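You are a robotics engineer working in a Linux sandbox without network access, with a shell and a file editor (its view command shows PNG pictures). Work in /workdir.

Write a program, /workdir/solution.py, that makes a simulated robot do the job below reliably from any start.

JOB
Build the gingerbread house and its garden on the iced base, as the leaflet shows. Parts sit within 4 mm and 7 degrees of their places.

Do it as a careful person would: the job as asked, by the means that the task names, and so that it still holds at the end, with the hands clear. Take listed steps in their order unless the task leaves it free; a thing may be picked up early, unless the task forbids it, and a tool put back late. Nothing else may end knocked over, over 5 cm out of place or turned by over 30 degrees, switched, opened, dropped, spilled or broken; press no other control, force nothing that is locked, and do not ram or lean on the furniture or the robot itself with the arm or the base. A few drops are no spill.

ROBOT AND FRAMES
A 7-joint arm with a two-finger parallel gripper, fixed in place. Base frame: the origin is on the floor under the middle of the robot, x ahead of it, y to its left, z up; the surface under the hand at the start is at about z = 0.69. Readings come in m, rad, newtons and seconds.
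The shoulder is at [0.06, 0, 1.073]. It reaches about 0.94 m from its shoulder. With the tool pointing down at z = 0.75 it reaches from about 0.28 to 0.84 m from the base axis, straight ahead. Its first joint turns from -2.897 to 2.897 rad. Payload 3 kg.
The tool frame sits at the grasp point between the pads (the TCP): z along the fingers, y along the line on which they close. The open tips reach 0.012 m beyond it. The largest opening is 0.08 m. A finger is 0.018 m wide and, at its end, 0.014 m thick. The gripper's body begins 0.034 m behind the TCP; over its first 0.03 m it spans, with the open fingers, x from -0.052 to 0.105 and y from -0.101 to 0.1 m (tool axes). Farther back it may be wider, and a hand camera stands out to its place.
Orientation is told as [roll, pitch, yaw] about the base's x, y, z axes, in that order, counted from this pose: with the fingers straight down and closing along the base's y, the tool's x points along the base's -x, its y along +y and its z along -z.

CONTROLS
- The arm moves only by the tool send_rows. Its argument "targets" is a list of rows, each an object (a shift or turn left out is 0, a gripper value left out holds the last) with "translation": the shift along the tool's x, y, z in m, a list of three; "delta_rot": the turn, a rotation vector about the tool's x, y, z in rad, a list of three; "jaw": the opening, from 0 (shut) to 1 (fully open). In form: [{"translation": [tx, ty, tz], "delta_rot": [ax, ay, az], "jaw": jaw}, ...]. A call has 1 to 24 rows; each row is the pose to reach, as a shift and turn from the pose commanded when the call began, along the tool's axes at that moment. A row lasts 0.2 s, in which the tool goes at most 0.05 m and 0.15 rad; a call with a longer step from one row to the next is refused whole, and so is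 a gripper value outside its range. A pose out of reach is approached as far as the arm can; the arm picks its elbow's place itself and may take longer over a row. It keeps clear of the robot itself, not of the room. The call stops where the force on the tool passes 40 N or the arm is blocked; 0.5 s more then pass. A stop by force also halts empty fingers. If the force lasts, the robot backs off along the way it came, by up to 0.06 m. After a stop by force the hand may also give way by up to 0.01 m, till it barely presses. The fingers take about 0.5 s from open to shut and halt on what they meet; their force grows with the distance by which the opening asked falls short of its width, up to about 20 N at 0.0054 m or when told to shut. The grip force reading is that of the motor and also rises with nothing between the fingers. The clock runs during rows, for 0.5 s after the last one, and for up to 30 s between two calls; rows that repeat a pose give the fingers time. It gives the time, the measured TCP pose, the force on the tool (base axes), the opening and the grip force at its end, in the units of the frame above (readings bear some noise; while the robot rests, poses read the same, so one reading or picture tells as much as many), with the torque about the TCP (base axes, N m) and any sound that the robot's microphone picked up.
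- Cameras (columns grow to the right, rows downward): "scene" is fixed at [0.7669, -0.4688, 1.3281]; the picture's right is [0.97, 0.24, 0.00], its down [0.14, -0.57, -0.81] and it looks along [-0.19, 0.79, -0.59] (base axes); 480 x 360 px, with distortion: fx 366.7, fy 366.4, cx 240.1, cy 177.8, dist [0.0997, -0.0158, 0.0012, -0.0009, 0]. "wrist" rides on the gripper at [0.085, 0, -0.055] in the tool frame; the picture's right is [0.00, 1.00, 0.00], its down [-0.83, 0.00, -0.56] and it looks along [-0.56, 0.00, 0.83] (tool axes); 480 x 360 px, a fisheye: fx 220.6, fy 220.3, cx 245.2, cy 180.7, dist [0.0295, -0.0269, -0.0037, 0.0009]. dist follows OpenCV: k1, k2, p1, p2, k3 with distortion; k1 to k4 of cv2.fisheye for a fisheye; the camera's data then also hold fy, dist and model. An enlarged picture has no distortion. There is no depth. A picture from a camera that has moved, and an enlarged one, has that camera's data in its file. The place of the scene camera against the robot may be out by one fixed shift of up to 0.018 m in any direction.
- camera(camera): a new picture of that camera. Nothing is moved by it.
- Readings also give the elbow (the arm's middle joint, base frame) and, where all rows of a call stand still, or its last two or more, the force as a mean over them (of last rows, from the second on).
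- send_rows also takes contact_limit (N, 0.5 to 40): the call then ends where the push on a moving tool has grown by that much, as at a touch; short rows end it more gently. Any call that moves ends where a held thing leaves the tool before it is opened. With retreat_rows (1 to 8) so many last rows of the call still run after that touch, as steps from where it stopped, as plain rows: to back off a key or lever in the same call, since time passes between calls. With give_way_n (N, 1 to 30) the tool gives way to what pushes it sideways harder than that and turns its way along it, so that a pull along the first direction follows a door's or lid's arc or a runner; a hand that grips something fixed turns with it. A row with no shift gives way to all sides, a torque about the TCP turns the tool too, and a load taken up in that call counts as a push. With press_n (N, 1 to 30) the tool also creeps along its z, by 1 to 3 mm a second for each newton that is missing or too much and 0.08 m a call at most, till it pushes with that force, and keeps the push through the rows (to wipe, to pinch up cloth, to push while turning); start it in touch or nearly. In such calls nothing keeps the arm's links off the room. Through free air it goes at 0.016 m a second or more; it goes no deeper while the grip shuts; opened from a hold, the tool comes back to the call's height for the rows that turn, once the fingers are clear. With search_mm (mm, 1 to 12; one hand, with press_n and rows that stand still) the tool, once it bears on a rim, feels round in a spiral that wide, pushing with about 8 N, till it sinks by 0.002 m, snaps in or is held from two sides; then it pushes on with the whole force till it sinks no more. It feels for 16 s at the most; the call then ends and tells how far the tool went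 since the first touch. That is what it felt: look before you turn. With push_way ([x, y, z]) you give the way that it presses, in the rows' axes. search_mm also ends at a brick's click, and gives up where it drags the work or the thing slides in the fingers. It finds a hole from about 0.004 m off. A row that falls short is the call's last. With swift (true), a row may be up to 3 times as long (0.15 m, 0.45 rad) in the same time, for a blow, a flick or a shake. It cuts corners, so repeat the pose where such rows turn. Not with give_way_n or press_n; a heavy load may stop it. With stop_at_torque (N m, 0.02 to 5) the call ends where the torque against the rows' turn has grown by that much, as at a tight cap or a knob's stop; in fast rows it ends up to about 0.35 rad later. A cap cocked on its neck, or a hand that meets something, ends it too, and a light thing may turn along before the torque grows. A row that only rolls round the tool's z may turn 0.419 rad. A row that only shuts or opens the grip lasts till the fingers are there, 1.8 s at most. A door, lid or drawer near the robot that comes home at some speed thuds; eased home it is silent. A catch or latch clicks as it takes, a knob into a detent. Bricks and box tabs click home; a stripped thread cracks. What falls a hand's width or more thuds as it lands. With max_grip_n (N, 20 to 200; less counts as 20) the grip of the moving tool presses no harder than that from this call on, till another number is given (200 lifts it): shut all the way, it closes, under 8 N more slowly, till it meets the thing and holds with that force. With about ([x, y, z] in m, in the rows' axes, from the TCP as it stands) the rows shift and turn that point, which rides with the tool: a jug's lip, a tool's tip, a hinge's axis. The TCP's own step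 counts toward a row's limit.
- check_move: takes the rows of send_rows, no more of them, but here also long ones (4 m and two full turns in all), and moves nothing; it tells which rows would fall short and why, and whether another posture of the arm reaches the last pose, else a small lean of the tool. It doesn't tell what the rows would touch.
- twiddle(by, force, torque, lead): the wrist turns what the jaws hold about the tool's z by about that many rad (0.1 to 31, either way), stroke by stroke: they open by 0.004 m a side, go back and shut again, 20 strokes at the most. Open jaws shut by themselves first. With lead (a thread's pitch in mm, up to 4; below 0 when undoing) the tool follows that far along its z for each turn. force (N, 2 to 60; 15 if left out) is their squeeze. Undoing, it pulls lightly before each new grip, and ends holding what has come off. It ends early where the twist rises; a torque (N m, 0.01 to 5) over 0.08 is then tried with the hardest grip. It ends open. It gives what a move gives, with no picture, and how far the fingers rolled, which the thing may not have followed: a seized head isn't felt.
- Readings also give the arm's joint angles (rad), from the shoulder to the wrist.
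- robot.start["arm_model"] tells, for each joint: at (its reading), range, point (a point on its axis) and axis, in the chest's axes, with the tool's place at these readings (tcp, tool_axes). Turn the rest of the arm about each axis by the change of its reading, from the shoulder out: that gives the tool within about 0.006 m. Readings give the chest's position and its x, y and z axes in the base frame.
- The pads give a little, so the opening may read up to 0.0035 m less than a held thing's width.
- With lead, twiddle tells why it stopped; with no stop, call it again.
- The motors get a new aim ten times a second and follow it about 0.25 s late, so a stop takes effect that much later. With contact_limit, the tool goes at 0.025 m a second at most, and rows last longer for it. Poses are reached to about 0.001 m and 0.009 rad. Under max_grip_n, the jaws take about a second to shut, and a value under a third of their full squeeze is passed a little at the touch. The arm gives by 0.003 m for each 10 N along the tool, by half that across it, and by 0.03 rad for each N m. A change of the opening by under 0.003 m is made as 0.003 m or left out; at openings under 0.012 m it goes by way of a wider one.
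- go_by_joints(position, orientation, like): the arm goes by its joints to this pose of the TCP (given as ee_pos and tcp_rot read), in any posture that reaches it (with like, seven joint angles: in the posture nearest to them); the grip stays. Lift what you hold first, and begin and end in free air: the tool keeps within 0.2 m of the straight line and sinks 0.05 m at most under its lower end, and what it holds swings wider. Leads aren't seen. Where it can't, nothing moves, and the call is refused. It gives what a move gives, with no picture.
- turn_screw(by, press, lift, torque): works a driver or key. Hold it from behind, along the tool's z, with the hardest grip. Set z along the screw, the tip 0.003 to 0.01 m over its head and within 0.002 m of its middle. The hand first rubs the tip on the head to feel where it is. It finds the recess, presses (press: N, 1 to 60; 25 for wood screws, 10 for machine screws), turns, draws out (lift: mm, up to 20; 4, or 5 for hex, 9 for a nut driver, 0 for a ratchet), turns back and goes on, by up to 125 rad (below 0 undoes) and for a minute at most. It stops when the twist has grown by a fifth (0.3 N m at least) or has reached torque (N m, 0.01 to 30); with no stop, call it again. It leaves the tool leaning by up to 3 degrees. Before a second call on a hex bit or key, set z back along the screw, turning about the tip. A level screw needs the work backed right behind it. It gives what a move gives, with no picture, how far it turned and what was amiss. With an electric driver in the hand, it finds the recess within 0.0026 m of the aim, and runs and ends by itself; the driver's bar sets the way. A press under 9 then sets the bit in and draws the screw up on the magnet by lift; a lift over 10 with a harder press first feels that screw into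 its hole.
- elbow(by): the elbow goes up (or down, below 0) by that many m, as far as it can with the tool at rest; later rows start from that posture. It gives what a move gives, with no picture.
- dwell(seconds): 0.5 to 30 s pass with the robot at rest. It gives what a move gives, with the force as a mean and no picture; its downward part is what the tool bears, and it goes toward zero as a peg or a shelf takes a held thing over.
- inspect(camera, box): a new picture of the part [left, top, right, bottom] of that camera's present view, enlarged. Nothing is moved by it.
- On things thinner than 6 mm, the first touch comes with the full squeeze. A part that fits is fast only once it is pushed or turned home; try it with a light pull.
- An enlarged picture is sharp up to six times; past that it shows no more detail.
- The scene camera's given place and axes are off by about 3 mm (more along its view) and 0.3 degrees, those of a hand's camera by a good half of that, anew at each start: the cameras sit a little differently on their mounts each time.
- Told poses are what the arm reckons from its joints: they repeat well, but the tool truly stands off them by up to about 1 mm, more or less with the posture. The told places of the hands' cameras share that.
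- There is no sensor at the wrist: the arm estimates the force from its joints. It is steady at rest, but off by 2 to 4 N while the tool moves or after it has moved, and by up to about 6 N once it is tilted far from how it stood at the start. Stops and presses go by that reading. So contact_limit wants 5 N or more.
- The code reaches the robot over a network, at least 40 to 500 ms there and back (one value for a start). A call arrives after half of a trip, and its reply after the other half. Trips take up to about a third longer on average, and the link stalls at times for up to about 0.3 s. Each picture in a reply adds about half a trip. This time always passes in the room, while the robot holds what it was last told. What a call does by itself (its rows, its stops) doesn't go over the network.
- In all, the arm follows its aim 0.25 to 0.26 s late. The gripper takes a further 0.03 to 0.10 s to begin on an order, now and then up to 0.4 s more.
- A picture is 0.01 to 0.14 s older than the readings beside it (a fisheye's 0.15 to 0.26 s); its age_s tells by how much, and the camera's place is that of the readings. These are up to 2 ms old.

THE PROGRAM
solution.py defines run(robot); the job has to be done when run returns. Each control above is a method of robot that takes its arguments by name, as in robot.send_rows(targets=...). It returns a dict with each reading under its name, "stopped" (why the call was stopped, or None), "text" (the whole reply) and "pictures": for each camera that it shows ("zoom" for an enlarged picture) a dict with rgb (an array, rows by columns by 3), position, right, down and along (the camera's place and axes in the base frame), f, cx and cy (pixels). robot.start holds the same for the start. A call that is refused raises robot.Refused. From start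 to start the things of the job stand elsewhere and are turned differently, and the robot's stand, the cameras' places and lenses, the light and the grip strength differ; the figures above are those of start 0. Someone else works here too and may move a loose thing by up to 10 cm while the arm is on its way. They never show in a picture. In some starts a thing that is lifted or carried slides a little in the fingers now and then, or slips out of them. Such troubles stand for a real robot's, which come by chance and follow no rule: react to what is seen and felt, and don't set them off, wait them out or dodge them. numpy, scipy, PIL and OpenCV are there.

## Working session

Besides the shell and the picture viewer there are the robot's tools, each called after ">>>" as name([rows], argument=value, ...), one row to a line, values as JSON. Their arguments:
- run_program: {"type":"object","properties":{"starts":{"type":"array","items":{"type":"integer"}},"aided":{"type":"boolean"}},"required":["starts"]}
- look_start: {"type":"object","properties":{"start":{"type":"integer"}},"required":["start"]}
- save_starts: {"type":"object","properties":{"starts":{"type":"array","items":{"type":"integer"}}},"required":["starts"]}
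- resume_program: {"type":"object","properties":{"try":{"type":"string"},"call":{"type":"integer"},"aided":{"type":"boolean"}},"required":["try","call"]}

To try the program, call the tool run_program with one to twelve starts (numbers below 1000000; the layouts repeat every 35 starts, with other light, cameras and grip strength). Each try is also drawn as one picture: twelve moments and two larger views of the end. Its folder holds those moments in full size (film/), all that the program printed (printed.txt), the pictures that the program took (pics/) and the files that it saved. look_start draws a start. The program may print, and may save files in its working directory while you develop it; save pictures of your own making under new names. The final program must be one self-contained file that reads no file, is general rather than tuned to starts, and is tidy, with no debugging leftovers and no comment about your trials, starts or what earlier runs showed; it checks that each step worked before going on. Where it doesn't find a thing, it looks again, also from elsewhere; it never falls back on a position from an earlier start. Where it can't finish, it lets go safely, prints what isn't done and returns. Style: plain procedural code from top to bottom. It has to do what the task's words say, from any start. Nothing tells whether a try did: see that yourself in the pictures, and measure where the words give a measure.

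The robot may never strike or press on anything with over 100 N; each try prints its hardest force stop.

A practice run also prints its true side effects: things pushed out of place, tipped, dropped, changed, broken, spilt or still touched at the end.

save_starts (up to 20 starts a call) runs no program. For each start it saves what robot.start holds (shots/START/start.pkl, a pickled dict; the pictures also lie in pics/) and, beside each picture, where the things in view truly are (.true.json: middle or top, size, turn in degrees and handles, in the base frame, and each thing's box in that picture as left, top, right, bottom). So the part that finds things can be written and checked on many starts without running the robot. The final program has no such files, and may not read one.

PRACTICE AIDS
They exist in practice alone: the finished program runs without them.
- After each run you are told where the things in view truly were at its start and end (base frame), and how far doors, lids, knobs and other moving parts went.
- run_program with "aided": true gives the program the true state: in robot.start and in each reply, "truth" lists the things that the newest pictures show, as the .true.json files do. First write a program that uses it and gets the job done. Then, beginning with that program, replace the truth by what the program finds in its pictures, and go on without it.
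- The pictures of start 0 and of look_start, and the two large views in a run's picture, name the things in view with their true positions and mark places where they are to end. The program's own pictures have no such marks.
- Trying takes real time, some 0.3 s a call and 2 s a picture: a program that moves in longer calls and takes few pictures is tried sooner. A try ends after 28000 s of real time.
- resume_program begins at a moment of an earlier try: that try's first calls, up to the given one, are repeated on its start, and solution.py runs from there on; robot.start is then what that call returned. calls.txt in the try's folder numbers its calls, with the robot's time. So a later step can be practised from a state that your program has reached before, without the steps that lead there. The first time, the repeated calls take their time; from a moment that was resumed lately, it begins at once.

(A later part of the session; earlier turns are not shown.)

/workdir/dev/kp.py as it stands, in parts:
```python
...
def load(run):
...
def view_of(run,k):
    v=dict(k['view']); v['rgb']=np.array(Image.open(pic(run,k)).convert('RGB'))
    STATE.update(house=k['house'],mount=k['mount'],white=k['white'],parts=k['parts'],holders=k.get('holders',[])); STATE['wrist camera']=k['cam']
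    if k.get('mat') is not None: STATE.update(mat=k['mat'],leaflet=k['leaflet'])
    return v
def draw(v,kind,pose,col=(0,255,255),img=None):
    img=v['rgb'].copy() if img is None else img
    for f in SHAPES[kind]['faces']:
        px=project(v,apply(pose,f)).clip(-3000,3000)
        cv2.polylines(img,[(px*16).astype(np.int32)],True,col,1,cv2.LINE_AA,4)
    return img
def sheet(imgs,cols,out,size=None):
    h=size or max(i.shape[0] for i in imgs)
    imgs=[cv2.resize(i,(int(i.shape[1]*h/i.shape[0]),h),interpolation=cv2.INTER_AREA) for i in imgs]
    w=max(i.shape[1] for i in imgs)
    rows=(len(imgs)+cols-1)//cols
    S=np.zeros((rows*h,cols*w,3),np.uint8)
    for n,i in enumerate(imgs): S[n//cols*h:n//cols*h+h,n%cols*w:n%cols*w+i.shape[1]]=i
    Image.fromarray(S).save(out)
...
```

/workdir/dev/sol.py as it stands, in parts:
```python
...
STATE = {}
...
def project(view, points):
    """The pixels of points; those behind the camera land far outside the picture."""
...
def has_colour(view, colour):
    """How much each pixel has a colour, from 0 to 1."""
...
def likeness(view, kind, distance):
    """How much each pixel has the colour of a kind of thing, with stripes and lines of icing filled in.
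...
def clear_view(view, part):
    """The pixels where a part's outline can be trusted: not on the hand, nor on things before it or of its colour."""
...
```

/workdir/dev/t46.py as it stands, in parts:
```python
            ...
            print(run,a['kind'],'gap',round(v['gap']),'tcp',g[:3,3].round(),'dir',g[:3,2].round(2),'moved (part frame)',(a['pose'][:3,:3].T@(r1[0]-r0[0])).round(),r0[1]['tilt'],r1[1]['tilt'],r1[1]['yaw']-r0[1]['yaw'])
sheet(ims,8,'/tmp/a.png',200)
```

>>> run_program(starts=[105,106,107,108,109], aided=true)

```text
start 105: the program ran to its end; ended at 483 s after 251 calls; force stops 0; side effects: none; picture: runs/022_start105/film.png
truly, at the start (base frame, m): heart gable middle [0.402, 0.579, 0.762], turned -45.0 degrees; window gable middle [0.434, 0.441, 0.762], turned -45.0 degrees; house wall middle [0.307, 0.484, 0.736], turned -45.0 degrees; fence piece middle [0.257, 0.434, 0.724], turned -45.0 degrees; tree foot middle [0.788, 0.208, 0.736], turned -45.0 degrees; house wall middle [0.374, 0.381, 0.736], turned -45.0 degrees; fence piece middle [0.328, 0.335, 0.724], turned -45.0 degrees; tree foot middle [0.851, 0.144, 0.736], turned -45.0 degrees; chocolate door middle [0.505, 0.498, 0.731], turned -45.0 degrees; tree top middle [0.742, 0.162, 0.739], turned -45.0 degrees; candy post middle [0.911, 0.084, 0.737], turned -45.0 degrees; roof panel middle [0.664, 0.077, 0.714], turned -45.0 degrees; tree top middle [0.805, 0.098, 0.739], turned -45.0 degrees; candy post middle [0.865, 0.038, 0.737], turned -45.0 degrees; roof panel middle [0.745, -0.004, 0.714], turned -45.0 degrees; red gumdrop middle [0.515, 0.063, 0.716], turned -45.0 degrees
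truly, at the end (base frame, m): heart gable middle [0.402, 0.579, 0.762], turned -45.0 degrees; window gable middle [0.434, 0.441, 0.762], turned -45.0 degrees; house wall middle [0.307, 0.484, 0.736], turned -45.0 degrees; fence piece middle [0.257, 0.434, 0.724], turned -45.0 degrees; house wall middle [0.374, 0.381, 0.736], turned -45.0 degrees; fence piece middle [0.328, 0.335, 0.724], turned -45.0 degrees; chocolate door middle [0.505, 0.498, 0.731], turned -45.0 degrees; roof panel middle [0.664, 0.077, 0.714], turned -45.0 degrees; tree top middle [0.595, 0.234, 0.723], turned -134.0 degrees; roof panel middle [0.745, -0.004, 0.714], turned -45.0 degrees; red gumdrop middle [0.515, 0.063, 0.716], turned -45.0 degrees; yellow gumdrop middle [0.455, 0.483, 0.716], turned 43.0 degrees; purple gumdrop middle [0.561, 0.024, 0.716], turned -45.0 degrees; ridge candy stick middle [0.438, 0.141, 0.708], turned -45.0 degrees; iced base middle [0.545, 0.252, 0.711], turned -45.0 degrees; long green board middle [0.544, 0.247, 0.703], turned -45.0 degrees

start 106: the program ran to its end; ended at 453 s after 249 calls; force stops 0; side effects: none; picture: runs/022_start106/film.png
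truly, at the start (base frame, m): heart gable middle [0.594, 0.025, 0.762], turned -90.0 degrees; window gable middle [0.519, -0.095, 0.762], turned -90.0 degrees; house wall middle [0.459, 0.025, 0.736], turned -90.0 degrees; fence piece middle [0.389, 0.025, 0.724], turned -90.0 degrees; tree foot middle [0.604, -0.51, 0.736], turned -90.0 degrees; house wall middle [0.434, -0.095, 0.736], turned -90.0 degrees; fence piece middle [0.369, -0.095, 0.724], turned -90.0 degrees; tree foot middle [0.604, -0.6, 0.736], turned -90.0 degrees; chocolate door middle [0.609, -0.105, 0.731], turned -90.0 degrees; tree top middle [0.539, -0.51, 0.739], turned -90.0 degrees; candy post middle [0.604, -0.685, 0.737], turned -90.0 degrees; roof panel middle [0.424, -0.515, 0.714], turned -90.0 degrees; tree top middle [0.539, -0.6, 0.739], turned -90.0 degrees; candy post middle [0.539, -0.685, 0.737], turned -90.0 degrees; roof panel middle [0.424, -0.63, 0.714], turned -90.0 degrees; red gumdrop middle [0.309, -0.42, 0.716], turned -90.0 degrees
truly, at the end (base frame, m): heart gable middle [0.594, 0.025, 0.762], turned -90.0 degrees; window gable middle [0.519, -0.095, 0.762], turned -90.0 degrees; house wall middle [0.459, 0.025, 0.736], turned -90.0 degrees; fence piece middle [0.389, 0.025, 0.724], turned -90.0 degrees; tree foot middle [0.604, -0.51, 0.736], turned -90.0 degrees; house wall middle [0.434, -0.095, 0.736], turned -90.0 degrees; fence piece middle [0.369, -0.095, 0.724], turned -90.0 degrees; tree foot middle [0.604, -0.6, 0.736], turned -90.0 degrees; chocolate door middle [0.609, -0.105, 0.731], turned -90.0 degrees; tree top middle [0.539, -0.51, 0.739], turned -90.0 degrees; candy post middle [0.604, -0.685, 0.737], turned -90.0 degrees; roof panel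 middle [0.424, -0.515, 0.714], turned -90.0 degrees; tree top middle [0.483, -0.235, 0.723], turned -173.0 degrees; candy post middle [0.539, -0.685, 0.737], turned -90.0 degrees; roof panel middle [0.424, -0.63, 0.714], turned -90.0 degrees; red gumdrop middle [0.309, -0.42, 0.716], turned -90.0 degrees

start 107: the program ran to its end; ended at 384 s after 245 calls; force stops 0; side effects: none; picture: runs/022_start107/film.png
truly, at the start (base frame, m): heart gable middle [0.367, 0.544, 0.762], turned -45.0 degrees; window gable middle [0.399, 0.406, 0.762], turned -45.0 degrees; house wall middle [0.271, 0.448, 0.736], turned -45.0 degrees; fence piece middle [0.222, 0.399, 0.724], turned -45.0 degrees; tree foot middle [0.752, 0.173, 0.736], turned -45.0 degrees; house wall middle [0.339, 0.346, 0.736], turned -45.0 degrees; fence piece middle [0.293, 0.3, 0.724], turned -45.0 degrees; tree foot middle [0.816, 0.109, 0.736], turned -45.0 degrees; chocolate door middle [0.469, 0.463, 0.731], turned -45.0 degrees; tree top middle [0.706, 0.127, 0.739], turned -45.0 degrees; candy post middle [0.876, 0.049, 0.737], turned -45.0 degrees; roof panel middle [0.629, 0.042, 0.714], turned -45.0 degrees; tree top middle [0.77, 0.063, 0.739], turned -45.0 degrees; candy post middle [0.83, 0.003, 0.737], turned -45.0 degrees; roof panel middle [0.71, -0.039, 0.714], turned -45.0 degrees; red gumdrop middle [0.48, 0.028, 0.716], turned -45.0 degrees
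truly, at the end (base frame, m): heart gable middle [0.367, 0.544, 0.762], turned -45.0 degrees; window gable middle [0.399, 0.406, 0.762], turned -45.0 degrees; house wall middle [0.271, 0.448, 0.736], turned -45.0 degrees; fence piece middle [0.222, 0.399, 0.724], turned -45.0 degrees; tree foot middle [0.531, 0.232, 0.723], turned -139.0 degrees; house wall middle [0.339, 0.346, 0.736], turned -45.0 degrees; fence piece middle [0.293, 0.3, 0.724], turned -45.0 degrees; tree foot middle [0.816, 0.109, 0.736], turned -45.0 degrees; chocolate door middle [0.469, 0.463, 0.731], turned -45.0 degrees; tree top middle [0.706, 0.127, 0.739], turned -45.0 degrees; candy post middle [0.876, 0.049, 0.737], turned -45.0 degrees; roof panel middle [0.629, 0.042, 0.714], turned -45.0 degrees; tree top middle [0.77, 0.063, 0.739], turned -45.0 degrees; candy post middle [0.83, 0.003, 0.737], turned -45.0 degrees; roof panel middle [0.71, -0.039, 0.714], turned -45.0 degrees; red gumdrop middle [0.48, 0.028, 0.716], turned -45.0 degrees

start 108: the program ran to its end; ended at 256 s after 168 calls; force stops 0; side effects: none; picture: runs/022_start108/film.png
truly, at the start (base frame, m): heart gable middle [0.367, 0.614, 0.762], turned -45.0 degrees; window gable middle [0.399, 0.477, 0.762], turned -45.0 degrees; house wall middle [0.272, 0.519, 0.736], turned -45.0 degrees; fence piece middle [0.222, 0.47, 0.724], turned -45.0 degrees; tree foot middle [0.752, 0.243, 0.736], turned -45.0 degrees; house wall middle [0.339, 0.416, 0.736], turned -45.0 degrees; fence piece middle [0.293, 0.371, 0.724], turned -45.0 degrees; tree foot middle [0.816, 0.18, 0.736], turned -45.0 degrees; chocolate door middle [0.47, 0.533, 0.731], turned -45.0 degrees; tree top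 middle [0.706, 0.197, 0.739], turned -45.0 degrees; candy post middle [0.876, 0.12, 0.737], turned -45.0 degrees; roof panel middle [0.629, 0.112, 0.714], turned -45.0 degrees; tree top middle [0.77, 0.134, 0.739], turned -45.0 degrees; candy post middle [0.83, 0.074, 0.737], turned -45.0 degrees; roof panel middle [0.71, 0.031, 0.714], turned -45.0 degrees; red gumdrop middle [0.48, 0.098, 0.716], turned -45.0 degrees
truly, at the end (base frame, m): heart gable middle [0.367, 0.614, 0.762], turned -45.0 degrees; window gable middle [0.399, 0.477, 0.762], turned -45.0 degrees; house wall middle [0.272, 0.519, 0.736], turned -45.0 degrees; fence piece middle [0.222, 0.47, 0.724], turned -45.0 degrees; tree foot middle [0.752, 0.243, 0.736], turned -45.0 degrees; house wall middle [0.339, 0.416, 0.736], turned -45.0 degrees; fence piece middle [0.293, 0.371, 0.724], turned -45.0 degrees; tree foot middle [0.816, 0.18, 0.736], turned -45.0 degrees; chocolate door middle [0.47, 0.533, 0.731], turned -45.0 degrees; tree top middle [0.706, 0.197, 0.739], turned -45.0 degrees; candy post middle [0.876, 0.12, 0.737], turned -45.0 degrees; roof panel middle [0.629, 0.112, 0.714], turned -45.0 degrees; tree top middle [0.77, 0.134, 0.739], turned -45.0 degrees; candy post middle [0.597, 0.305, 0.727], turned 113.0 degrees; roof panel middle [0.71, 0.031, 0.714], turned -45.0 degrees; yellow gumdrop middle [0.187, 0.398, 0.716], turned 68.0 degrees

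start 109: the program crashed; ended at 184 s after 123 calls; force stops 0; side effects: none; picture: runs/022_start109/film.png
truly, at the start (base frame, m): heart gable middle [0.594, 0.075, 0.762], turned -90.0 degrees; window gable middle [0.519, -0.045, 0.762], turned -90.0 degrees; house wall middle [0.459, 0.075, 0.736], turned -90.0 degrees; fence piece middle [0.389, 0.075, 0.724], turned -90.0 degrees; tree foot middle [0.604, -0.46, 0.736], turned -90.0 degrees; house wall middle [0.434, -0.045, 0.736], turned -90.0 degrees; fence piece middle [0.369, -0.045, 0.724], turned -90.0 degrees; tree foot middle [0.604, -0.55, 0.736], turned -90.0 degrees; chocolate door middle [0.609, -0.055, 0.731], turned -90.0 degrees; tree top middle [0.539, -0.46, 0.739], turned -90.0 degrees; candy post middle [0.604, -0.635, 0.737], turned -90.0 degrees; roof panel middle [0.424, -0.465, 0.714], turned -90.0 degrees; tree top middle [0.539, -0.55, 0.739], turned -90.0 degrees; candy post middle [0.539, -0.635, 0.737], turned -90.0 degrees; roof panel middle [0.424, -0.58, 0.714], turned -90.0 degrees; red gumdrop middle [0.309, -0.37, 0.716], turned -90.0 degrees
truly, at the end (base frame, m): heart gable middle [0.489, -0.341, 0.724], turned 179.0 degrees; window gable middle [0.519, -0.045, 0.762], turned -90.0 degrees; house wall middle [0.459, 0.075, 0.736], turned -90.0 degrees; fence piece middle [0.389, 0.075, 0.724], turned -90.0 degrees; tree foot middle [0.604, -0.46, 0.736], turned -90.0 degrees; house wall middle [0.434, -0.045, 0.736], turned -90.0 degrees; fence piece middle [0.369, -0.045, 0.724], turned -90.0 degrees; tree foot middle [0.604, -0.55, 0.736], turned -90.0 degrees; chocolate door middle [0.609, -0.055, 0.731], turned -90.0 degrees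; tree top middle [0.539, -0.46, 0.739], turned -90.0 degrees; candy post middle [0.604, -0.635, 0.737], turned -90.0 degrees; roof panel middle [0.424, -0.465, 0.714], turned -90.0 degrees; tree top middle [0.539, -0.55, 0.739], turned -90.0 degrees; candy post middle [0.539, -0.635, 0.737], turned -90.0 degrees; roof panel middle [0.424, -0.58, 0.714], turned -90.0 degrees; red gumdrop middle [0.309, -0.37, 0.716], turned -90.0 degrees
Traceback (most recent call last):
  File "solution.py", line 1666, in run
    if part is not None: part = trial(part, place, *t)
                                ~~~~~^^^^^^^^^^^^^^^^^
  File "solution.py", line 1630, in trial
    if not measure(part, bearing(part['pose'][:3, 3]) + 45):
           ~~~~~~~^^^^^^^^^^^^^^^^^^^^^^^^^^^^^^^^^^^^^^^^^
  File "solution.py", line 1261, in measure
    return len(views) > 1 and measure_fallen(views, part) > .45
                              ~~~~~~~~~~~~~~^^^^^^^^^^^^^
  File "solution.py", line 1241, in measure_fallen
    fits = [fit_part(views, part, guess, LEANING, (4, 2.5, 1.5, 1)) for guess in likely_poses(views, part)]
            ~~~~~~~~^^^^^^^^^^^^^^^^^^^^^^^^^^^^^^^^^^^^^^^^^^^^^^^
  File "solution.py", line 807, in fit_part
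    found = [outline_pairs(view, image, mask, model, trial(values), reach, scale)
             ~~~~~~~~~~~~~^^^^^^^^^^^^^^^^^^^^^^^^^^^^^^^^^^^^^^^^^^^^^^^^^^^^^^^
  File "solution.py", line 767, in outline_pairs
    slope = np.stack([sample(cv2.Sobel(body, -1, 1 - i, i), pixels[None])[0] for i in (0, 1)], 1)
                      ~~~~~~^^^^^^^^^^^^^^^^^^^^^^^^^^^^^^^^^^^^^^^^^^^^^
  File "solution.py", line 414, in sample
    return cv2.remap(image, pixels[..., 0], pixels[..., 1], cv2.INTER_LINEAR, borderValue=outside)
           ~~~~~~~~~^^^^^^^^^^^^^^^^^^^^^^^^^^^^^^^^^^^^^^^^^^^^^^^^^^^^^^^^^^^^^^^^^^^^^^^^^^^^^^
cv2.error: OpenCV(4.12.0) /io/opencv/modules/imgproc/src/imgwarp.cpp:1703: error: (-215:Assertion failed) !_map1.empty() in function 'remap'
```

```bash
cd /workdir; for s in 105 106 107 108 109; do echo == $s; grep -E '^EXP|TRUTH|TOUCH|^found|PICK|^look [2-4]|^post' runs/022_start$s/log.txt | grep -v 'TRUTH before' | cut -c1-130; done
```

```text
== 105
post [0.78, 0.73, 0.0, 0.0]
found [[-0.04  1.   -0.04]] [ 12. -13.   1.]
look 4 [0.94, 0.92, 0.96, 0.92, 0.95, 0.95, 0.93, 0.33, 0.27]
EXP skirt v [572. 257. 733. 136.  -0.   0.] room 5.196813874739746
TOUCH 90 -0.77 [-0.3, 0.3, 2.6]
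EXP RESULT skirt v True
TRUTH lifted skirt v [0.6 0.7 0.1] tilt 90 want 90 gap 50.1
look 4 [0.92, 0.92, 0.92, 0.93, 0.93, 0.93, 0.27, 0.29, 0.95]
EXP tip22 v [586. 243. 733. 135.   0.   0.] room 5.205314202366594
EXP RESULT tip22 v True
TRUTH lifted tip22 v [ 0.6 -0.1  0.8] tilt 90 want 90 gap 45.0
look 4 [0.93, 0.93, 0.88, 0.94, 0.95, 0.94, 0.94, 0.93, 0.93]
EXP tip41 v [599. 230. 733. 135.   0.   0.] room 5.213866610297828
PICK FAILED [ 0.27 -0.04 -0.23 -2.    2.   -1.  ] 34.2
EXP RESULT tip41 v False
look 4 [0.94, 0.94, 0.96, 0.94, 0.93, 0.96, 0.94, 0.95, 0.94]
EXP skirt 61 [572. 257. 736. 135. -29.   0.] room 5.214194232640058
EXP RESULT skirt 61 True
TRUTH lifted skirt 61 [ 0.3 -0.1  0. ] tilt 90 want 90 gap 50.1
TRUTH upright skirt 61 [-0.3 -0.5 -0.2] tilt 0 want 0 gap 50.1
look 4 [0.93, 0.93, 0.93, 0.93, 0.93, 0.95, 0.95, 0.94, 0.95]
EXP skirt 43 [574. 254. 735. 135. -47.   0.] room -13.114166714627459
PICK FAILED [ -1.01   0.42 -17.33  -4.     1.     2.  ] 63.9
EXP RESULT skirt 43 False
== 106
post [0.84, 0.79, 0.0, 0.0]
found [[ 0.05  1.   -0.03]] [18. -8.  1.]
look 4 [0.97, 0.95, 0.95, 0.95, 0.94, 0.97, 0.96, 0.95, 0.96]
EXP skirt 61 touch [ 492. -328.  734.   91.  -29.    0.] room 5.33087190031214
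TOUCH 61 1.5 [-1.0, 0.4, -0.5]
EXP RESULT skirt 61 touch True
TRUTH lifted skirt 61 touch [0.  2.4 1.7] tilt 90 want 90 gap 49.9
TRUTH upright skirt 61 touch [0.4 0.2 1.3] tilt 1 want 0 gap 49.9
look 4 [0.89, 0.9, 0.92, 0.94, 0.91, 0.89, 0.91, 0.91, 0.93]
EXP skirt 43 touch [ 491. -332.  734.   91.  -47.   -0.] room -13.114197005803021
TOUCH 43 6.29 [0.9, 0.5, -1.3]
PICK FAILED [-0.35 -0.05  0.37 -4.   -1.   -5.  ] 0.0
EXP RESULT skirt 43 touch False
look 4 [0.94, 0.94, 0.95, 0.94, 0.95, 0.93, 0.94, 0.94, 0.95]
EXP tip22 75 [ 491. -343.  733.  -88.   15.   -0.] room 5.164161647872509
PICK FAILED [ 0.02 -0.02 -0.65 -1.   -7.   -2.  ] 0.0
EXP RESULT tip22 75 False
look 4 [0.01, 0.95, 0.95, 0.95, 0.96, 0.95, 0.95, 0.94, 0.95]
EXP tip22 61 touch [ 488. -271.  734.   92.  -29.    0.] room 5.256166785672848
TOUCH 61 1.4 [-1.4, 0.1, 1.9]
PICK FAILED [ 0.44 -0.08  0.1  -3.   -2.    1.  ] 0.0
EXP RESULT tip22 61 touch False
look 4 [0.05, 0.94, 0.94, 0.95, 0.96, 0.94, 0.48, 0.95, 0.27]
EXP tip41 61 touch [ 485. -253.  734.   95.  -29.    0.] room 5.94290736506871
TOUCH 61 1.3 [1.3, -1.3, -0.5]
PICK FAILED [ 0.01 -0.12  0.57 -2.    4.    1.  ] 0.0
EXP RESULT tip41 61 touch False
== 107
post [0.83, 0.79, 0.0, 0.0]
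found [[-0.    1.   -0.03]] [ 11. -11.   3.]
look 4 [0.92, 0.9, 0.92, 0.91, 0.93, 0.95, 0.92, 0.92, 0.92]
EXP skirt v [548. 215. 733. -43.   0.   0.] room 5.184936775722122
EXP RESULT skirt v True
TRUTH lifted skirt v [0.4 0.1 1.3] tilt 90 want 90 gap 49.9
look 4 [0.89, 0.9, 0.9, 0.9, 0.89, 0.92, 0.9, 0.92, 0.9]
EXP tip35 v [563. 200. 733. 136.   0.  -0.] room 5.183415639914301
EXP RESULT tip35 v True
TRUTH lifted tip35 v [-0.1  0.8  2. ] tilt 90 want 90 gap 45.1
look 4 [0.91, 0.91, 0.92, 0.93, 0.92, 0.95, 0.93, 0.95, 0.95]
EXP skirt 61 [547. 216. 736. 136. -29.   0.] room 5.434809421039745
EXP RESULT skirt 61 True
TRUTH lifted skirt 61 [-0.6 -1.   0.4] tilt 93 want 90 gap 49.9
TRUTH upright skirt 61 [ 0.2 -0.5  0.2] tilt 3 want 0 gap 49.9
look 4 [0.91, 0.91, 0.93, 0.93, 0.93, 0.92, 0.92, 0.96, 0.93]
EXP skirt 43 [550. 214. 736. 136. -47.   0.] room -13.114174628656883
PICK FAILED [-1.29 -0.57 -6.26  7.    2.    4.  ] 64.3
EXP RESULT skirt 43 False
look 4 [0.92, 0.92, 0.92, 0.92, 0.93, 0.93, 0.93, 0.93, 0.94]
EXP tip35 61 touch [561. 203. 736. 136. -29.   0.] room 5.186707386281432
TOUCH 61 -0.48 [0.9, -0.4, 4.5]
PICK FAILED [ 0.13 -0.1  -0.3   1.   -2.   -7.  ] 0.3
EXP RESULT tip35 61 touch False
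== 108
post [0.82, 0.8, 0.0]
post [0.09, 0.08]
post [0.07, 0.06, 0.0, 0.0, 0.0]
post [0.09, 0.08, 0.0, 0.0, 0.0]
== 109
post [0.81, 0.74, 0.0]
look 4 [0.06, 0.21, 0.46, 0.34, 0.43, 0.53, 0.32, 0.24, 0.47]
found [[ 0.  1. -0.]] [22. -9.  3.]
```

```bash
cd /workdir/dev; cat > t47.py <<'E'
from kp import *
ims=[]
K=[k for k in load('022_start109') if k['label']=='look' and k['fallen']][-4:]
for k in K:
    v=view_of('022_start109',k); part=[p for p in STATE['parts'] if np.allclose(p['pose'],k['pose'])][0]
    ims.append(draw(v,'gable',k['pose'])); ims.append((np.dstack([likeness(v,'gable',200),clear_view(v,part)*.6,0*clear_view(v,part)])*255).astype(np.uint8))
K=[k for k in load('022_start108') if k['label']=='survey'][12:17]
for k in K[:4]:
    v=view_of('022_start108',k); p=project(v,np.array([597,305,727.])).astype(int)
    cut=lambda im: cv2.resize(im[max(p[1]-45,0):p[1]+45,max(p[0]-45,0):p[0]+45],(360,360),interpolation=cv2.INTER_NEAREST)
    ims+= [cut(v['rgb']),cut((np.dstack([likeness(v,'post',250),has_colour(v,'green'),has_colour(v,'mat')])*255).astype(np.uint8))]
sheet(ims,8,'/tmp/a.png',200)
E
python3 t47.py
```

```text
(no output)
```

View /tmp/a.png

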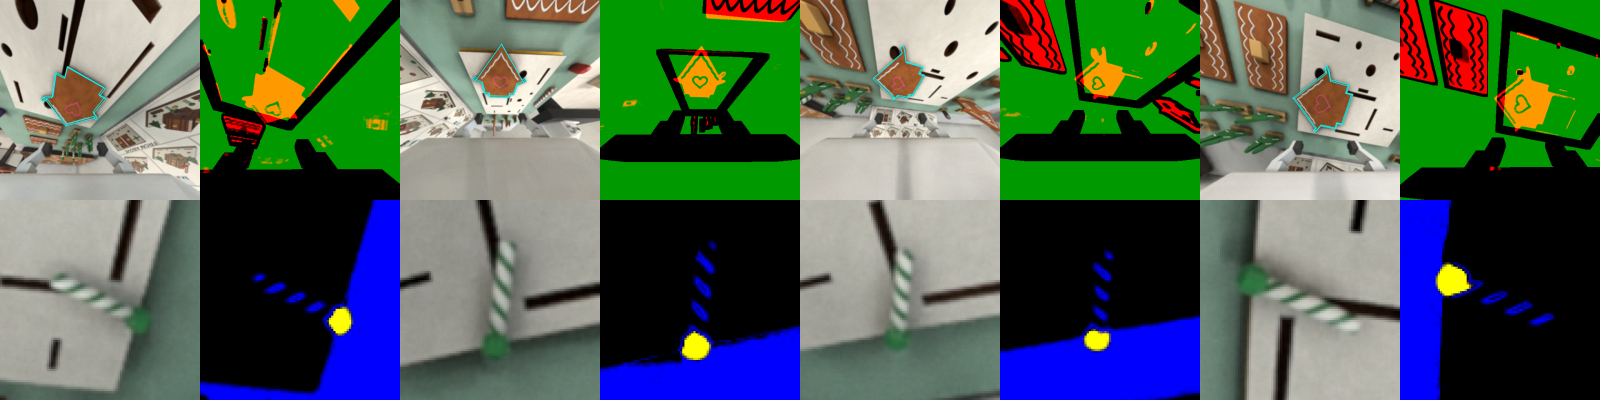

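```bash
cd /workdir; ls; ls src dev runs; wc -l src/*.py; cat mk.sh mkdrop.sh
```

```text
dev
lay.py
mk.sh
mkdrop.sh
mont.py
pics
runs
shots
solution.py
src
start0
dev:
R13
drops.py
e1.py
e2.py
e3.py
e4.py
e5.py
e6.py
e7.py
e8.py
e9.py
ed.py
est.py
head0.py
head1.py
keep_solution.py
kit.py
kp.py
m1.py
m2.py
m3.py
m4.py
m5.py
mkset.py
off.py
parts0.pkl
parts1.pkl
parts4.pkl
parts5.pkl
parts8.pkl
parts9.pkl
scene.py
sec.py
show.py
slips.py
sol.py
src_013b
src_015
src_016
src_017
src_019
src_020
src_021
t1.py
t10.py
t11.py
t12.py
t13.py
t14.py
t15.py
t16.py
t17.py
t18.py
t19.py
t2.py
t20.py
t21.py
t22.py
t23.py
t24.py
t25.py
t26.py
t27.py
t28.py
t3.py
t30.py
t31.py
t32.py
t33.py
t34.py
t35.py
t36.py
t37.py
t38.py
t4.py
t40.py
t41.py
t42.py
t43.py
t44.py
t45.py
t46.py
t47.py
t5.py
t6.py
t7.py
t8.py
t9.py
tail_door.py
tail_drop.py
tail_exp.py
tail_log.py
tail_survey.py
where.py
x19.npy

runs:
002_start1
003_start0
004_start0
005_start1
005_start108
005_start12
005_start15
005_start19
005_start2
005_start35
005_start36
005_start4
005_start5
005_start77
005_start9
006_start19
007_start18
008_start18
009_start19
010_start19
011_start0
011_start1
011_start4
011_start5
011_start8
011_start9
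012_start0
012_start1
012_start8
013_start0
013_start10
013_start11
013_start12
013_start13
013_start2
013_start3
013_start4
013_start5
013_start6
013_start7
013_start9
014_start0
014_start1
014_start5
015_start1
015_start10
015_start12
015_start13
015_start14
015_start2
015_start3
015_start4
015_start6
015_start7
015_start8
015_start9
016_start15
016_start16
016_start17
016_start2
016_start7
016_start8
017_start35
017_start36
017_start37
017_start38
017_start39
017_start40
017_start41
017_start42
017_start45
017_start47
017_start52
017_start53
018_start0
019_start36
019_start39
019_start42
019_start43
019_start44
019_start46
019_start48
019_start49
019_start50
019_start51
019_start53
019_start54
020_start70
020_start71
020_start72
020_start73
020_start74
020_start75
020_start76
020_start77
020_start78
020_start79
020_start80
020_start87
021_start105
021_start106
021_start107
021_start108
021_start109
021_start110
021_start111
021_start112
021_start113
021_start114
021_start115
021_start116
022_start105
022_start106
022_start107
022_start108
022_start109

src:
a_core.py
b_model.py
c_arm.py
d_base.py
e_find.py
f_plan.py
g_job.py
   80 src/a_core.py
  201 src/b_model.py
  155 src/c_arm.py
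  165 src/d_base.py
  301 src/e_find.py
  277 src/f_plan.py
  389 src/g_job.py
 1568 total
#!/bin/bash
cd /workdir; cat src/*.py dev/tail_log.py > solution.py; cat src/*.py > dev/sol.py; cat >> dev/sol.py <<'X'
np.set_printoptions(suppress=True, linewidth=200, legacy='1.25')
def note(*a):
    if STATE.get('verbose'): print(*a)
def small(T):
    return np.r_[T[:3, 3].round(2), (1e3 * Rotation.from_matrix(T[:3, :3]).as_rotvec()).round(0)]
def keep(*a,**k): pass
_LAST={}
X
python3 -m pyflakes solution.py 2>/dev/null; python3 -c "import ast;ast.parse(open('solution.py').read())"
#!/bin/bash
cd /workdir; ./mk.sh; cat dev/tail_drop.py >> solution.py
```

```bash
cd /workdir; cat src/a_core.py src/b_model.py
```

```text
"""Builds the gingerbread house and its garden on the iced base, in the leaflet's order.

Lengths are in mm, angles in degrees. A pose is a 4 x 4 matrix in the robot's base frame. A spot is a pose of the
tool, written as (x, y, z, yaw, tilt, roll). The house frame lies on the icing in the middle of the house, with x to
the right and y to the back.
"""
from functools import cache
from heapq import heapify, heappop, heappush
from itertools import islice, product

import cv2
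import numpy as np
from numpy.lib.stride_tricks import sliding_window_view
from numpy.linalg import inv, norm
from scipy.ndimage import map_coordinates
from scipy.optimize import least_squares
from scipy.spatial import KDTree
from scipy.spatial.transform import Rotation

STATE = {}


# ---------------------------------------------------------------- poses

def shift(x, y, z):
    pose = np.eye(4)
    pose[:3, 3] = x, y, z
    return pose


def turn(axes, degrees):
    pose = np.eye(4)
    pose[:3, :3] = Rotation.from_euler(axes, degrees, degrees=True).as_matrix()
    return pose


def nudge(motion):
    """The pose of a small motion, given as a shift in mm and a turn in mrad."""
    pose = shift(*motion[:3])
    pose[:3, :3] = Rotation.from_rotvec(np.asarray(motion[3:6]) / 1000).as_matrix()
    return pose


def apply(pose, points):
    return np.asarray(points) @ pose[:3, :3].T + pose[:3, 3]


def angle_between(one, other):
    return np.degrees(Rotation.from_matrix(one[:3, :3].T @ other[:3, :3]).magnitude())


def heading(pose):
    return np.degrees(np.arctan2(pose[1, 0], pose[0, 0]))


FINGERS_DOWN = turn('y', 180)
SHOULDER = np.array([60., 0., 1073.])


def bearing(position):
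    return np.degrees(np.arctan2(position[1] - SHOULDER[1], position[0] - SHOULDER[0]))


def pose_of(spot):
    return shift(*spot[:3]) @ turn('ZYX', spot[3:]) @ FINGERS_DOWN


def spot_of(pose):
    """The spot of a pose, with its yaw counted so that the last joint gets there without passing its stop."""
    axes, lowest = pose @ FINGERS_DOWN, bearing(pose[:3, 3]) - 135
    tilt, roll = np.degrees(np.arctan2([-axes[2, 0], axes[2, 1]], [np.hypot(*axes[2, 1:3]), axes[2, 2]]))
    return np.array([*pose[:3, 3], lowest + (heading(axes) - lowest) % 360, tilt, roll])


def moved(spot, offset):
    return spot + np.r_[offset, 0, 0, 0]


def at_height(spot, z):
    return np.r_[spot[:2], z, spot[3:]]


# ---------------------------------------------------------------- the kit and the hand

ICING_HEIGHT = 720.
MAT = -18.
PLATE_X, PLATE_Y = (-130, 130), (-135, 65)
SLOTS = [(0, 45, 68.1, 8.2), (0, -45, 68.1, 8.2), (-44, 0, 8.2, 54.1), (44, 0, 8.2, 54.1), (0, -55.5, 22.2, 6.2),
         (-100, 15, 28.2, 6.2), (100, 15, 28.2, 6.2), (-90, -118, 40.2, 6.2), (90, -118, 40.2, 6.2)]
HOLES = [(-36, -118, 10.4), (36, -118, 10.4), (-95, -65, 18.7), (0, -90, 18.7), (95, -65, 18.7)]


def grid(xs, ys, z):
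    return np.stack(np.broadcast_arrays(np.asarray(xs)[None, :], np.asarray(ys)[:, None], z), -1).astype(float)


def shape(half, thickness=None, plane=np.eye(4)):
    """A flat piece of some thickness, or else a round one, from the right half of its outline in the x-z plane.

    It has faces, points all over it, points on its edges with the ways along them, and points within and just
    around its outline.
    """
    outline = np.array(half + [(-x, z) for x, z in half[::-1] if x], np.float32)
    reach = np.abs(outline).max() + 9
    flat = grid(np.arange(-reach, reach, 3), np.arange(-reach, reach, 3), 0).reshape(-1, 3)[:, [0, 2, 1]]
    depth = np.array([cv2.pointPolygonTest(outline, (x, z), True) for x, _, z in flat])
    if thickness:
        loops = [np.insert(outline, 1, y, axis=1) for y in (-thickness / 2, thickness / 2)]
        sides = [flat[depth > 0] + [0, y, 0] for y in (-thickness / 2, thickness / 2)]
    else:
        around = np.arange(24) * np.pi / 12
        loops, sides = [np.c_[r * np.cos(around), r * np.sin(around), z + 0 * around] for r, z in half], []
    faces = [loops[0], loops[-1]] + [np.array([one[i - 1], one[i], other[i], other[i - 1]])
                                     for one, other in zip(loops, loops[1:]) for i in range(len(one))]
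    lines = [np.linspace(face[i - 1], face[i], 2 * int(norm(face[i] - face[i - 1]) / 1.5) + 3)
             for face in faces for i in range(len(face))]
    edges = np.vstack([np.c_[line[1::2], line[2::2] - line[1::2]] for line in lines])
    edges, skin = [points[np.unique((points[:, :3] / cell).round(), axis=0, return_index=True)[1]]
                   for points, cell in ((edges, .7), (np.vstack([*faces, edges[:, :3], *sides]), 2))]
    return {'faces': [apply(plane, face) for face in faces], 'skin': apply(plane, skin),
            'edges': apply(plane, edges[:, :3]), 'along': edges[:, 3:] @ plane[:3, :3].T,
            'within': apply(plane, flat[depth > 1]), 'around': apply(plane, flat[(-8 < depth) & (depth < -2.5)])}


def joined(main, extra):
    """A shape of two pieces, which is recognised by the main one."""
    return dict(main, faces=main['faces'] + extra['faces'], skin=np.vstack([main['skin'], extra['skin']]))


POST = [(4.75, 0), (4.75, 54), (7.5, 57), (7.5, 67), (5, 70)]
GUMDROP = [(8.1, 0), (8.8, 1), (8.8, 22), (6.5, 27.5), (3, 29.2)]
SHAPES = {
    'gable': shape([(33.5, 0), (33.5, 13), (47.5, 13), (47.5, 50), (62, 57), (66.7, 61.5), (63.7, 64.7), (58, 60.5),
                    (0, 118.5)], 7),
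    'wall': shape([(26.5, 0), (26.5, 13), (39.4, 13), (39.4, 67.6)], 7.2),
    'door': shape([(10.9, 0), (10.9, 13), (14, 13), (14, 44), (12.1, 51), (7, 56.1), (0, 58)], 6),
    'fence': shape([(19.8, 0), (19.8, 13), (30, 13), (30, 35.5), (22.5, 43), (15, 35.5), (7.5, 43), (0, 35.5)], 6),
    'tree foot': shape([(13.9, 0), (13.9, 13), (26, 13), (26, 17), (18.3, 34.5), (21.5, 35.3), (13.3, 53), (15.4, 54),
                        (9, 67), (3.6, 67), (3.6, 39)], 6),
    'tree top': shape([(3.6, 26), (3.6, 2), (5.4, 0), (25.8, 0), (25.8, 4), (18.3, 21.5), (21.4, 22.3), (13.2, 39.5),
                       (15.4, 41), (0, 74)], 6),
    'roof panel': joined(shape([(39.5, -58.5), (39.5, 58.5)], 7.2, shift(0, 0, 4) @ turn('x', 90)),
                         shape([(8, 8), (8, 24)], 22)),
    'ridge stick': shape([(5.8, -54), (5.8, 54)], None, shift(0, 0, 8) @ turn('zy', [90, 90])),
    'post': joined(shape(POST[1:]), shape(POST[:2])),
    'red gumdrop': shape(GUMDROP),
    'yellow gumdrop': shape(GUMDROP),
    'purple gumdrop': shape(GUMDROP),
}
KINDS = list(SHAPES)
WHOLE_POST = shape(POST)
GUMDROPS = ['red gumdrop', 'yellow gumdrop', 'purple gumdrop']
ROUND = GUMDROPS + ['post']
HOLDERS = {'gable': 42, 'wall': 35, 'door': 19, 'fence': 28, 'tree foot': 22, 'tree top': 34, 'post': 14}
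for held_kind, half_length in HOLDERS.items():
    SHAPES[held_kind + ' holder'] = shape([(half_length, 0), (half_length, 10)], 26)

# Ranges of log(red / green), log(blue / green) and log(brightness), all against the icing.
COLOURS = {
    'gingerbread': ((.31, .85), (-1.3, -.19), (-2, .4)),
    'chocolate': ((.04, .38), (-.26, .1), (-2.6, -.45)),
    'green': ((-2, -.39), (-1.2, -.22), (-2, .4)),
    'red': ((.6, 3), (-.22, .25), (-2, .5)),
    'yellow': ((-.08, .42), (-3, -.62), (-1.8, .6)),
    'purple': ((.08, 1), (.3, 2), (-2, .4)),
    'pink': ((.45, 3), (-.3, .6), (-2, .6)),
    'pale red': ((.18, 3), (-.13, .25), (-.9, .6)),
    'mat': ((-.36, -.12), (-.2, .06), (-1, .3)),
}
COLOUR_OF = {'gable': 'gingerbread', 'wall': 'gingerbread', 'fence': 'gingerbread', 'roof panel': 'gingerbread',
             'door': 'chocolate', 'tree foot': 'green', 'tree top': 'green', 'post': 'green', 'ridge stick': 'pale red',
             'red gumdrop': 'red', 'yellow gumdrop': 'yellow', 'purple gumdrop': 'purple', 'mat': 'mat'}

# The leaflet's steps: each part, its kind and its place in the house frame.
STEPS = [
    ('heart gable', 'gable', shift(0, 45, -13)),
    ('window gable', 'gable', shift(0, -45, -13)),
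    ('left wall', 'wall', shift(-44, 0, -13) @ turn('z', 90)),
    ('right wall', 'wall', shift(44, 0, -13) @ turn('z', 90)),
    ('door', 'door', shift(0, -55.5, -13)),
    ('left tree foot', 'tree foot', shift(-100, 15, -13)),
    ('right tree foot', 'tree foot', shift(100, 15, -13)),
    ('left tree top', 'tree top', shift(-100, 15, 0) @ turn('z', 90)),
    ('right tree top', 'tree top', shift(100, 15, 0) @ turn('z', 90)),
    ('left roof panel', 'roof panel', shift(0, 0, 106) @ turn('y', -45) @ shift(-42, 0, 0)),
    ('right roof panel', 'roof panel', shift(0, 0, 106) @ turn('y', 45) @ shift(42, 0, 0)),
    ('ridge stick', 'ridge stick', shift(0, 0, 103.7) @ turn('z', 90)),
    ('red gumdrop', 'red gumdrop', shift(-95, -65, -13)),
    ('yellow gumdrop', 'yellow gumdrop', shift(0, -90, -13)),
    ('purple gumdrop', 'purple gumdrop', shift(95, -65, -13)),
    ('left post', 'post', shift(-36, -118, -13)),
    ('right post', 'post', shift(36, -118, -13)),
    ('left fence', 'fence', shift(-90, -118, -13)),
    ('right fence', 'fence', shift(90, -118, -13)),
]


def ends(height):
    """The frame in which the fingers close on the top and the bottom of a part."""
    return shift(0, 0, height / 2) @ turn('zy', [90, 90])


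# The ways to hold a kind, the best ones first: the width between the pads, the frame in which the fingers close along
# y, the heights of the grasp point in that frame, its offsets toward the side that the hand leans to, and the tilts of
# the hand. Without offsets, the fingers reach as deep as they can when the part is lying down.
FACES, EDGES = np.eye(4), turn('z', 90)
UPRIGHT, CORNER, SLANTED, FLAT = (0, 12, 18, 24, 30, 38, 46), (45, 38, 52), (39, 61, 35, 43, 57), (90, 75, 105, 60, 120)
GRIPS = {
    'gable': [(8, FACES, (92, 96, 100), (0,), UPRIGHT)],
    'wall': [(8, FACES, (54, 57, 60), (0, 8, -8), UPRIGHT), (8, FACES, (54,), (26,), CORNER),
             (68, ends(67.6), (14,), (), SLANTED), (68, ends(67.6), (0,), (), FLAT)],
    'door': [(28, EDGES, (31, 34, 38), (9, 11), UPRIGHT), (6, FACES, (46,), (9,), CORNER),
             (28, EDGES, (38, 29, 20), (), SLANTED + FLAT), (58, ends(58), (0,), (), FLAT)],
    'fence': [(6, FACES, (31, 34), (0, 8, -8), UPRIGHT), (6, FACES, (32,), (22,), CORNER),
              (60, EDGES, (30, 32), (), SLANTED + FLAT), (43, ends(43), (0,), (), FLAT)],
    'tree foot': [(6, FACES, (42, 45, 48), (0, 5, -5), UPRIGHT), (52, EDGES, (15,), (), (61, 57) + FLAT[:3]),
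                  (52, EDGES, (18.3,), (), (39, 43, 35)), (67, ends(67), (0,), (), FLAT)],
    'tree top': [(6, FACES, (57, 60, 63), (0,), UPRIGHT), (52, EDGES, (2,), (), (61, 57) + FLAT[:3]),
                 (52, EDGES, (5.3,), (), (39, 43, 35)), (74, ends(74), (0,), (), FLAT)],
    'roof panel': [(22, FACES, (22.5, 26), (0,), (0, 15)), (16, EDGES, (24,), (0,), (0, 15, 30))],
    'ridge stick': [(12, FACES, (14.5, 16), (0, 12, -12), (0,)), (12, FACES, (16, 18), (0, 24, 40), (0, 20))],
    'post': [(10, FACES, (42,), (0, 3), UPRIGHT), (15, FACES, (60, 63, 66), (0, 3, 6), UPRIGHT),
             (15, FACES, (66,), (), SLANTED), (10, FACES, (36, 40), (), SLANTED + FLAT)],
    'gumdrop': [(17, FACES, (22, 24, 27), (0, 4), UPRIGHT), (17, FACES, (25, 29), (), SLANTED),
                (17, FACES, (12,), (), FLAT), (17, FACES, (0,), (), (141, 135, 119)), (29, ends(29), (0,), (), FLAT)],
}
# How a kind is put in, as heights above its seat: where it may first meet something, below which it is caught, and
# where it is let go.
IN_SLOT, IN_HOLDER, ON_MAT = (13, 8.5, -1), (10, 6, 2), (10, 20, 1)
SEATING = {'gable': IN_SLOT, 'wall': IN_SLOT, 'door': IN_SLOT, 'fence': IN_SLOT, 'tree foot': IN_SLOT,
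           'tree top': (54, 23, 16), 'roof panel': (8, 25, 0), 'ridge stick': (8, 25, 4), 'post': IN_SLOT,
           'gumdrop': (13, 10, 7)}
for sweet in GUMDROPS:
    GRIPS[sweet], SEATING[sweet] = GRIPS['gumdrop'], SEATING['gumdrop']
# The offsets, along and across a slot, at which a part that meets the rim is tried again.
FEELING = sorted(((1.1 * (i + j % 2 / 2), j) for i, j in product(range(-3, 3), range(-2, 3))), key=norm)[:19]
BACK_OFF = 35
# Free places near the rim of the icing, where a gumdrop that was picked up lying can be stood up for a new grip.
LEDGES = [(-112, -95), (112, -95), (0, -120)]


@cache
def hand_boxes(gap):
    """The hand as boxes (x, y, z from; x, y, z to) in the tool's frame; the first four are the fingers."""
    fingers = [(-9, gap / 2, -20, 9, gap / 2 + 15, 12), (-10.5, gap / 2 + 3, -34, 10.5, gap / 2 + 26, -12)]
    fingers += [(x0, -y1, z0, x1, -y0, z1) for x0, y0, z0, x1, y1, z1 in fingers]
    return np.array(fingers + [(-18.5, -101, -50, 18.5, 101, -34), (-23, -101, -75, 23, 101, -50),
                               (-30, -101, -112, 30, 101, -75), (-52, -17, -83, -20, 17, -46),
                               (76, -14, -84, 111, 14, -50), (20, -10, -98, 90, 10, -70),
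                               (-50, -50, -260, 50, 50, -112)], float)


def box_corners(box):
    return np.array([(x, y, z) for x in box[0::3] for y in box[1::3] for z in box[2::3]])


def model_of(kind, lying):
    """The shape by which a kind is recognised: the stripes of a post's stem only show well when it lies."""
    return WHOLE_POST if lying and kind == 'post' else SHAPES[kind]


def faces_of(thing):
    return [apply(thing['pose'], face) for face in SHAPES[thing['kind']]['faces']]


def skin_of(thing):
    return apply(thing['pose'], SHAPES[thing['kind']]['skin'])


def box_around(thing, margin=5):
    body = SHAPES[thing['kind']]['skin']
    return apply(thing['pose'], box_corners(np.r_[body.min(0) - margin, body.max(0) + margin]))


def astray(part, pose):
    """How far a part's surface is from where it would be in another pose."""
    return KDTree(skin_of(dict(part, pose=pose))).query(skin_of(part))[0].max()


def others_than(part):
    return [other for other in STATE['parts'] if other is not part]
```

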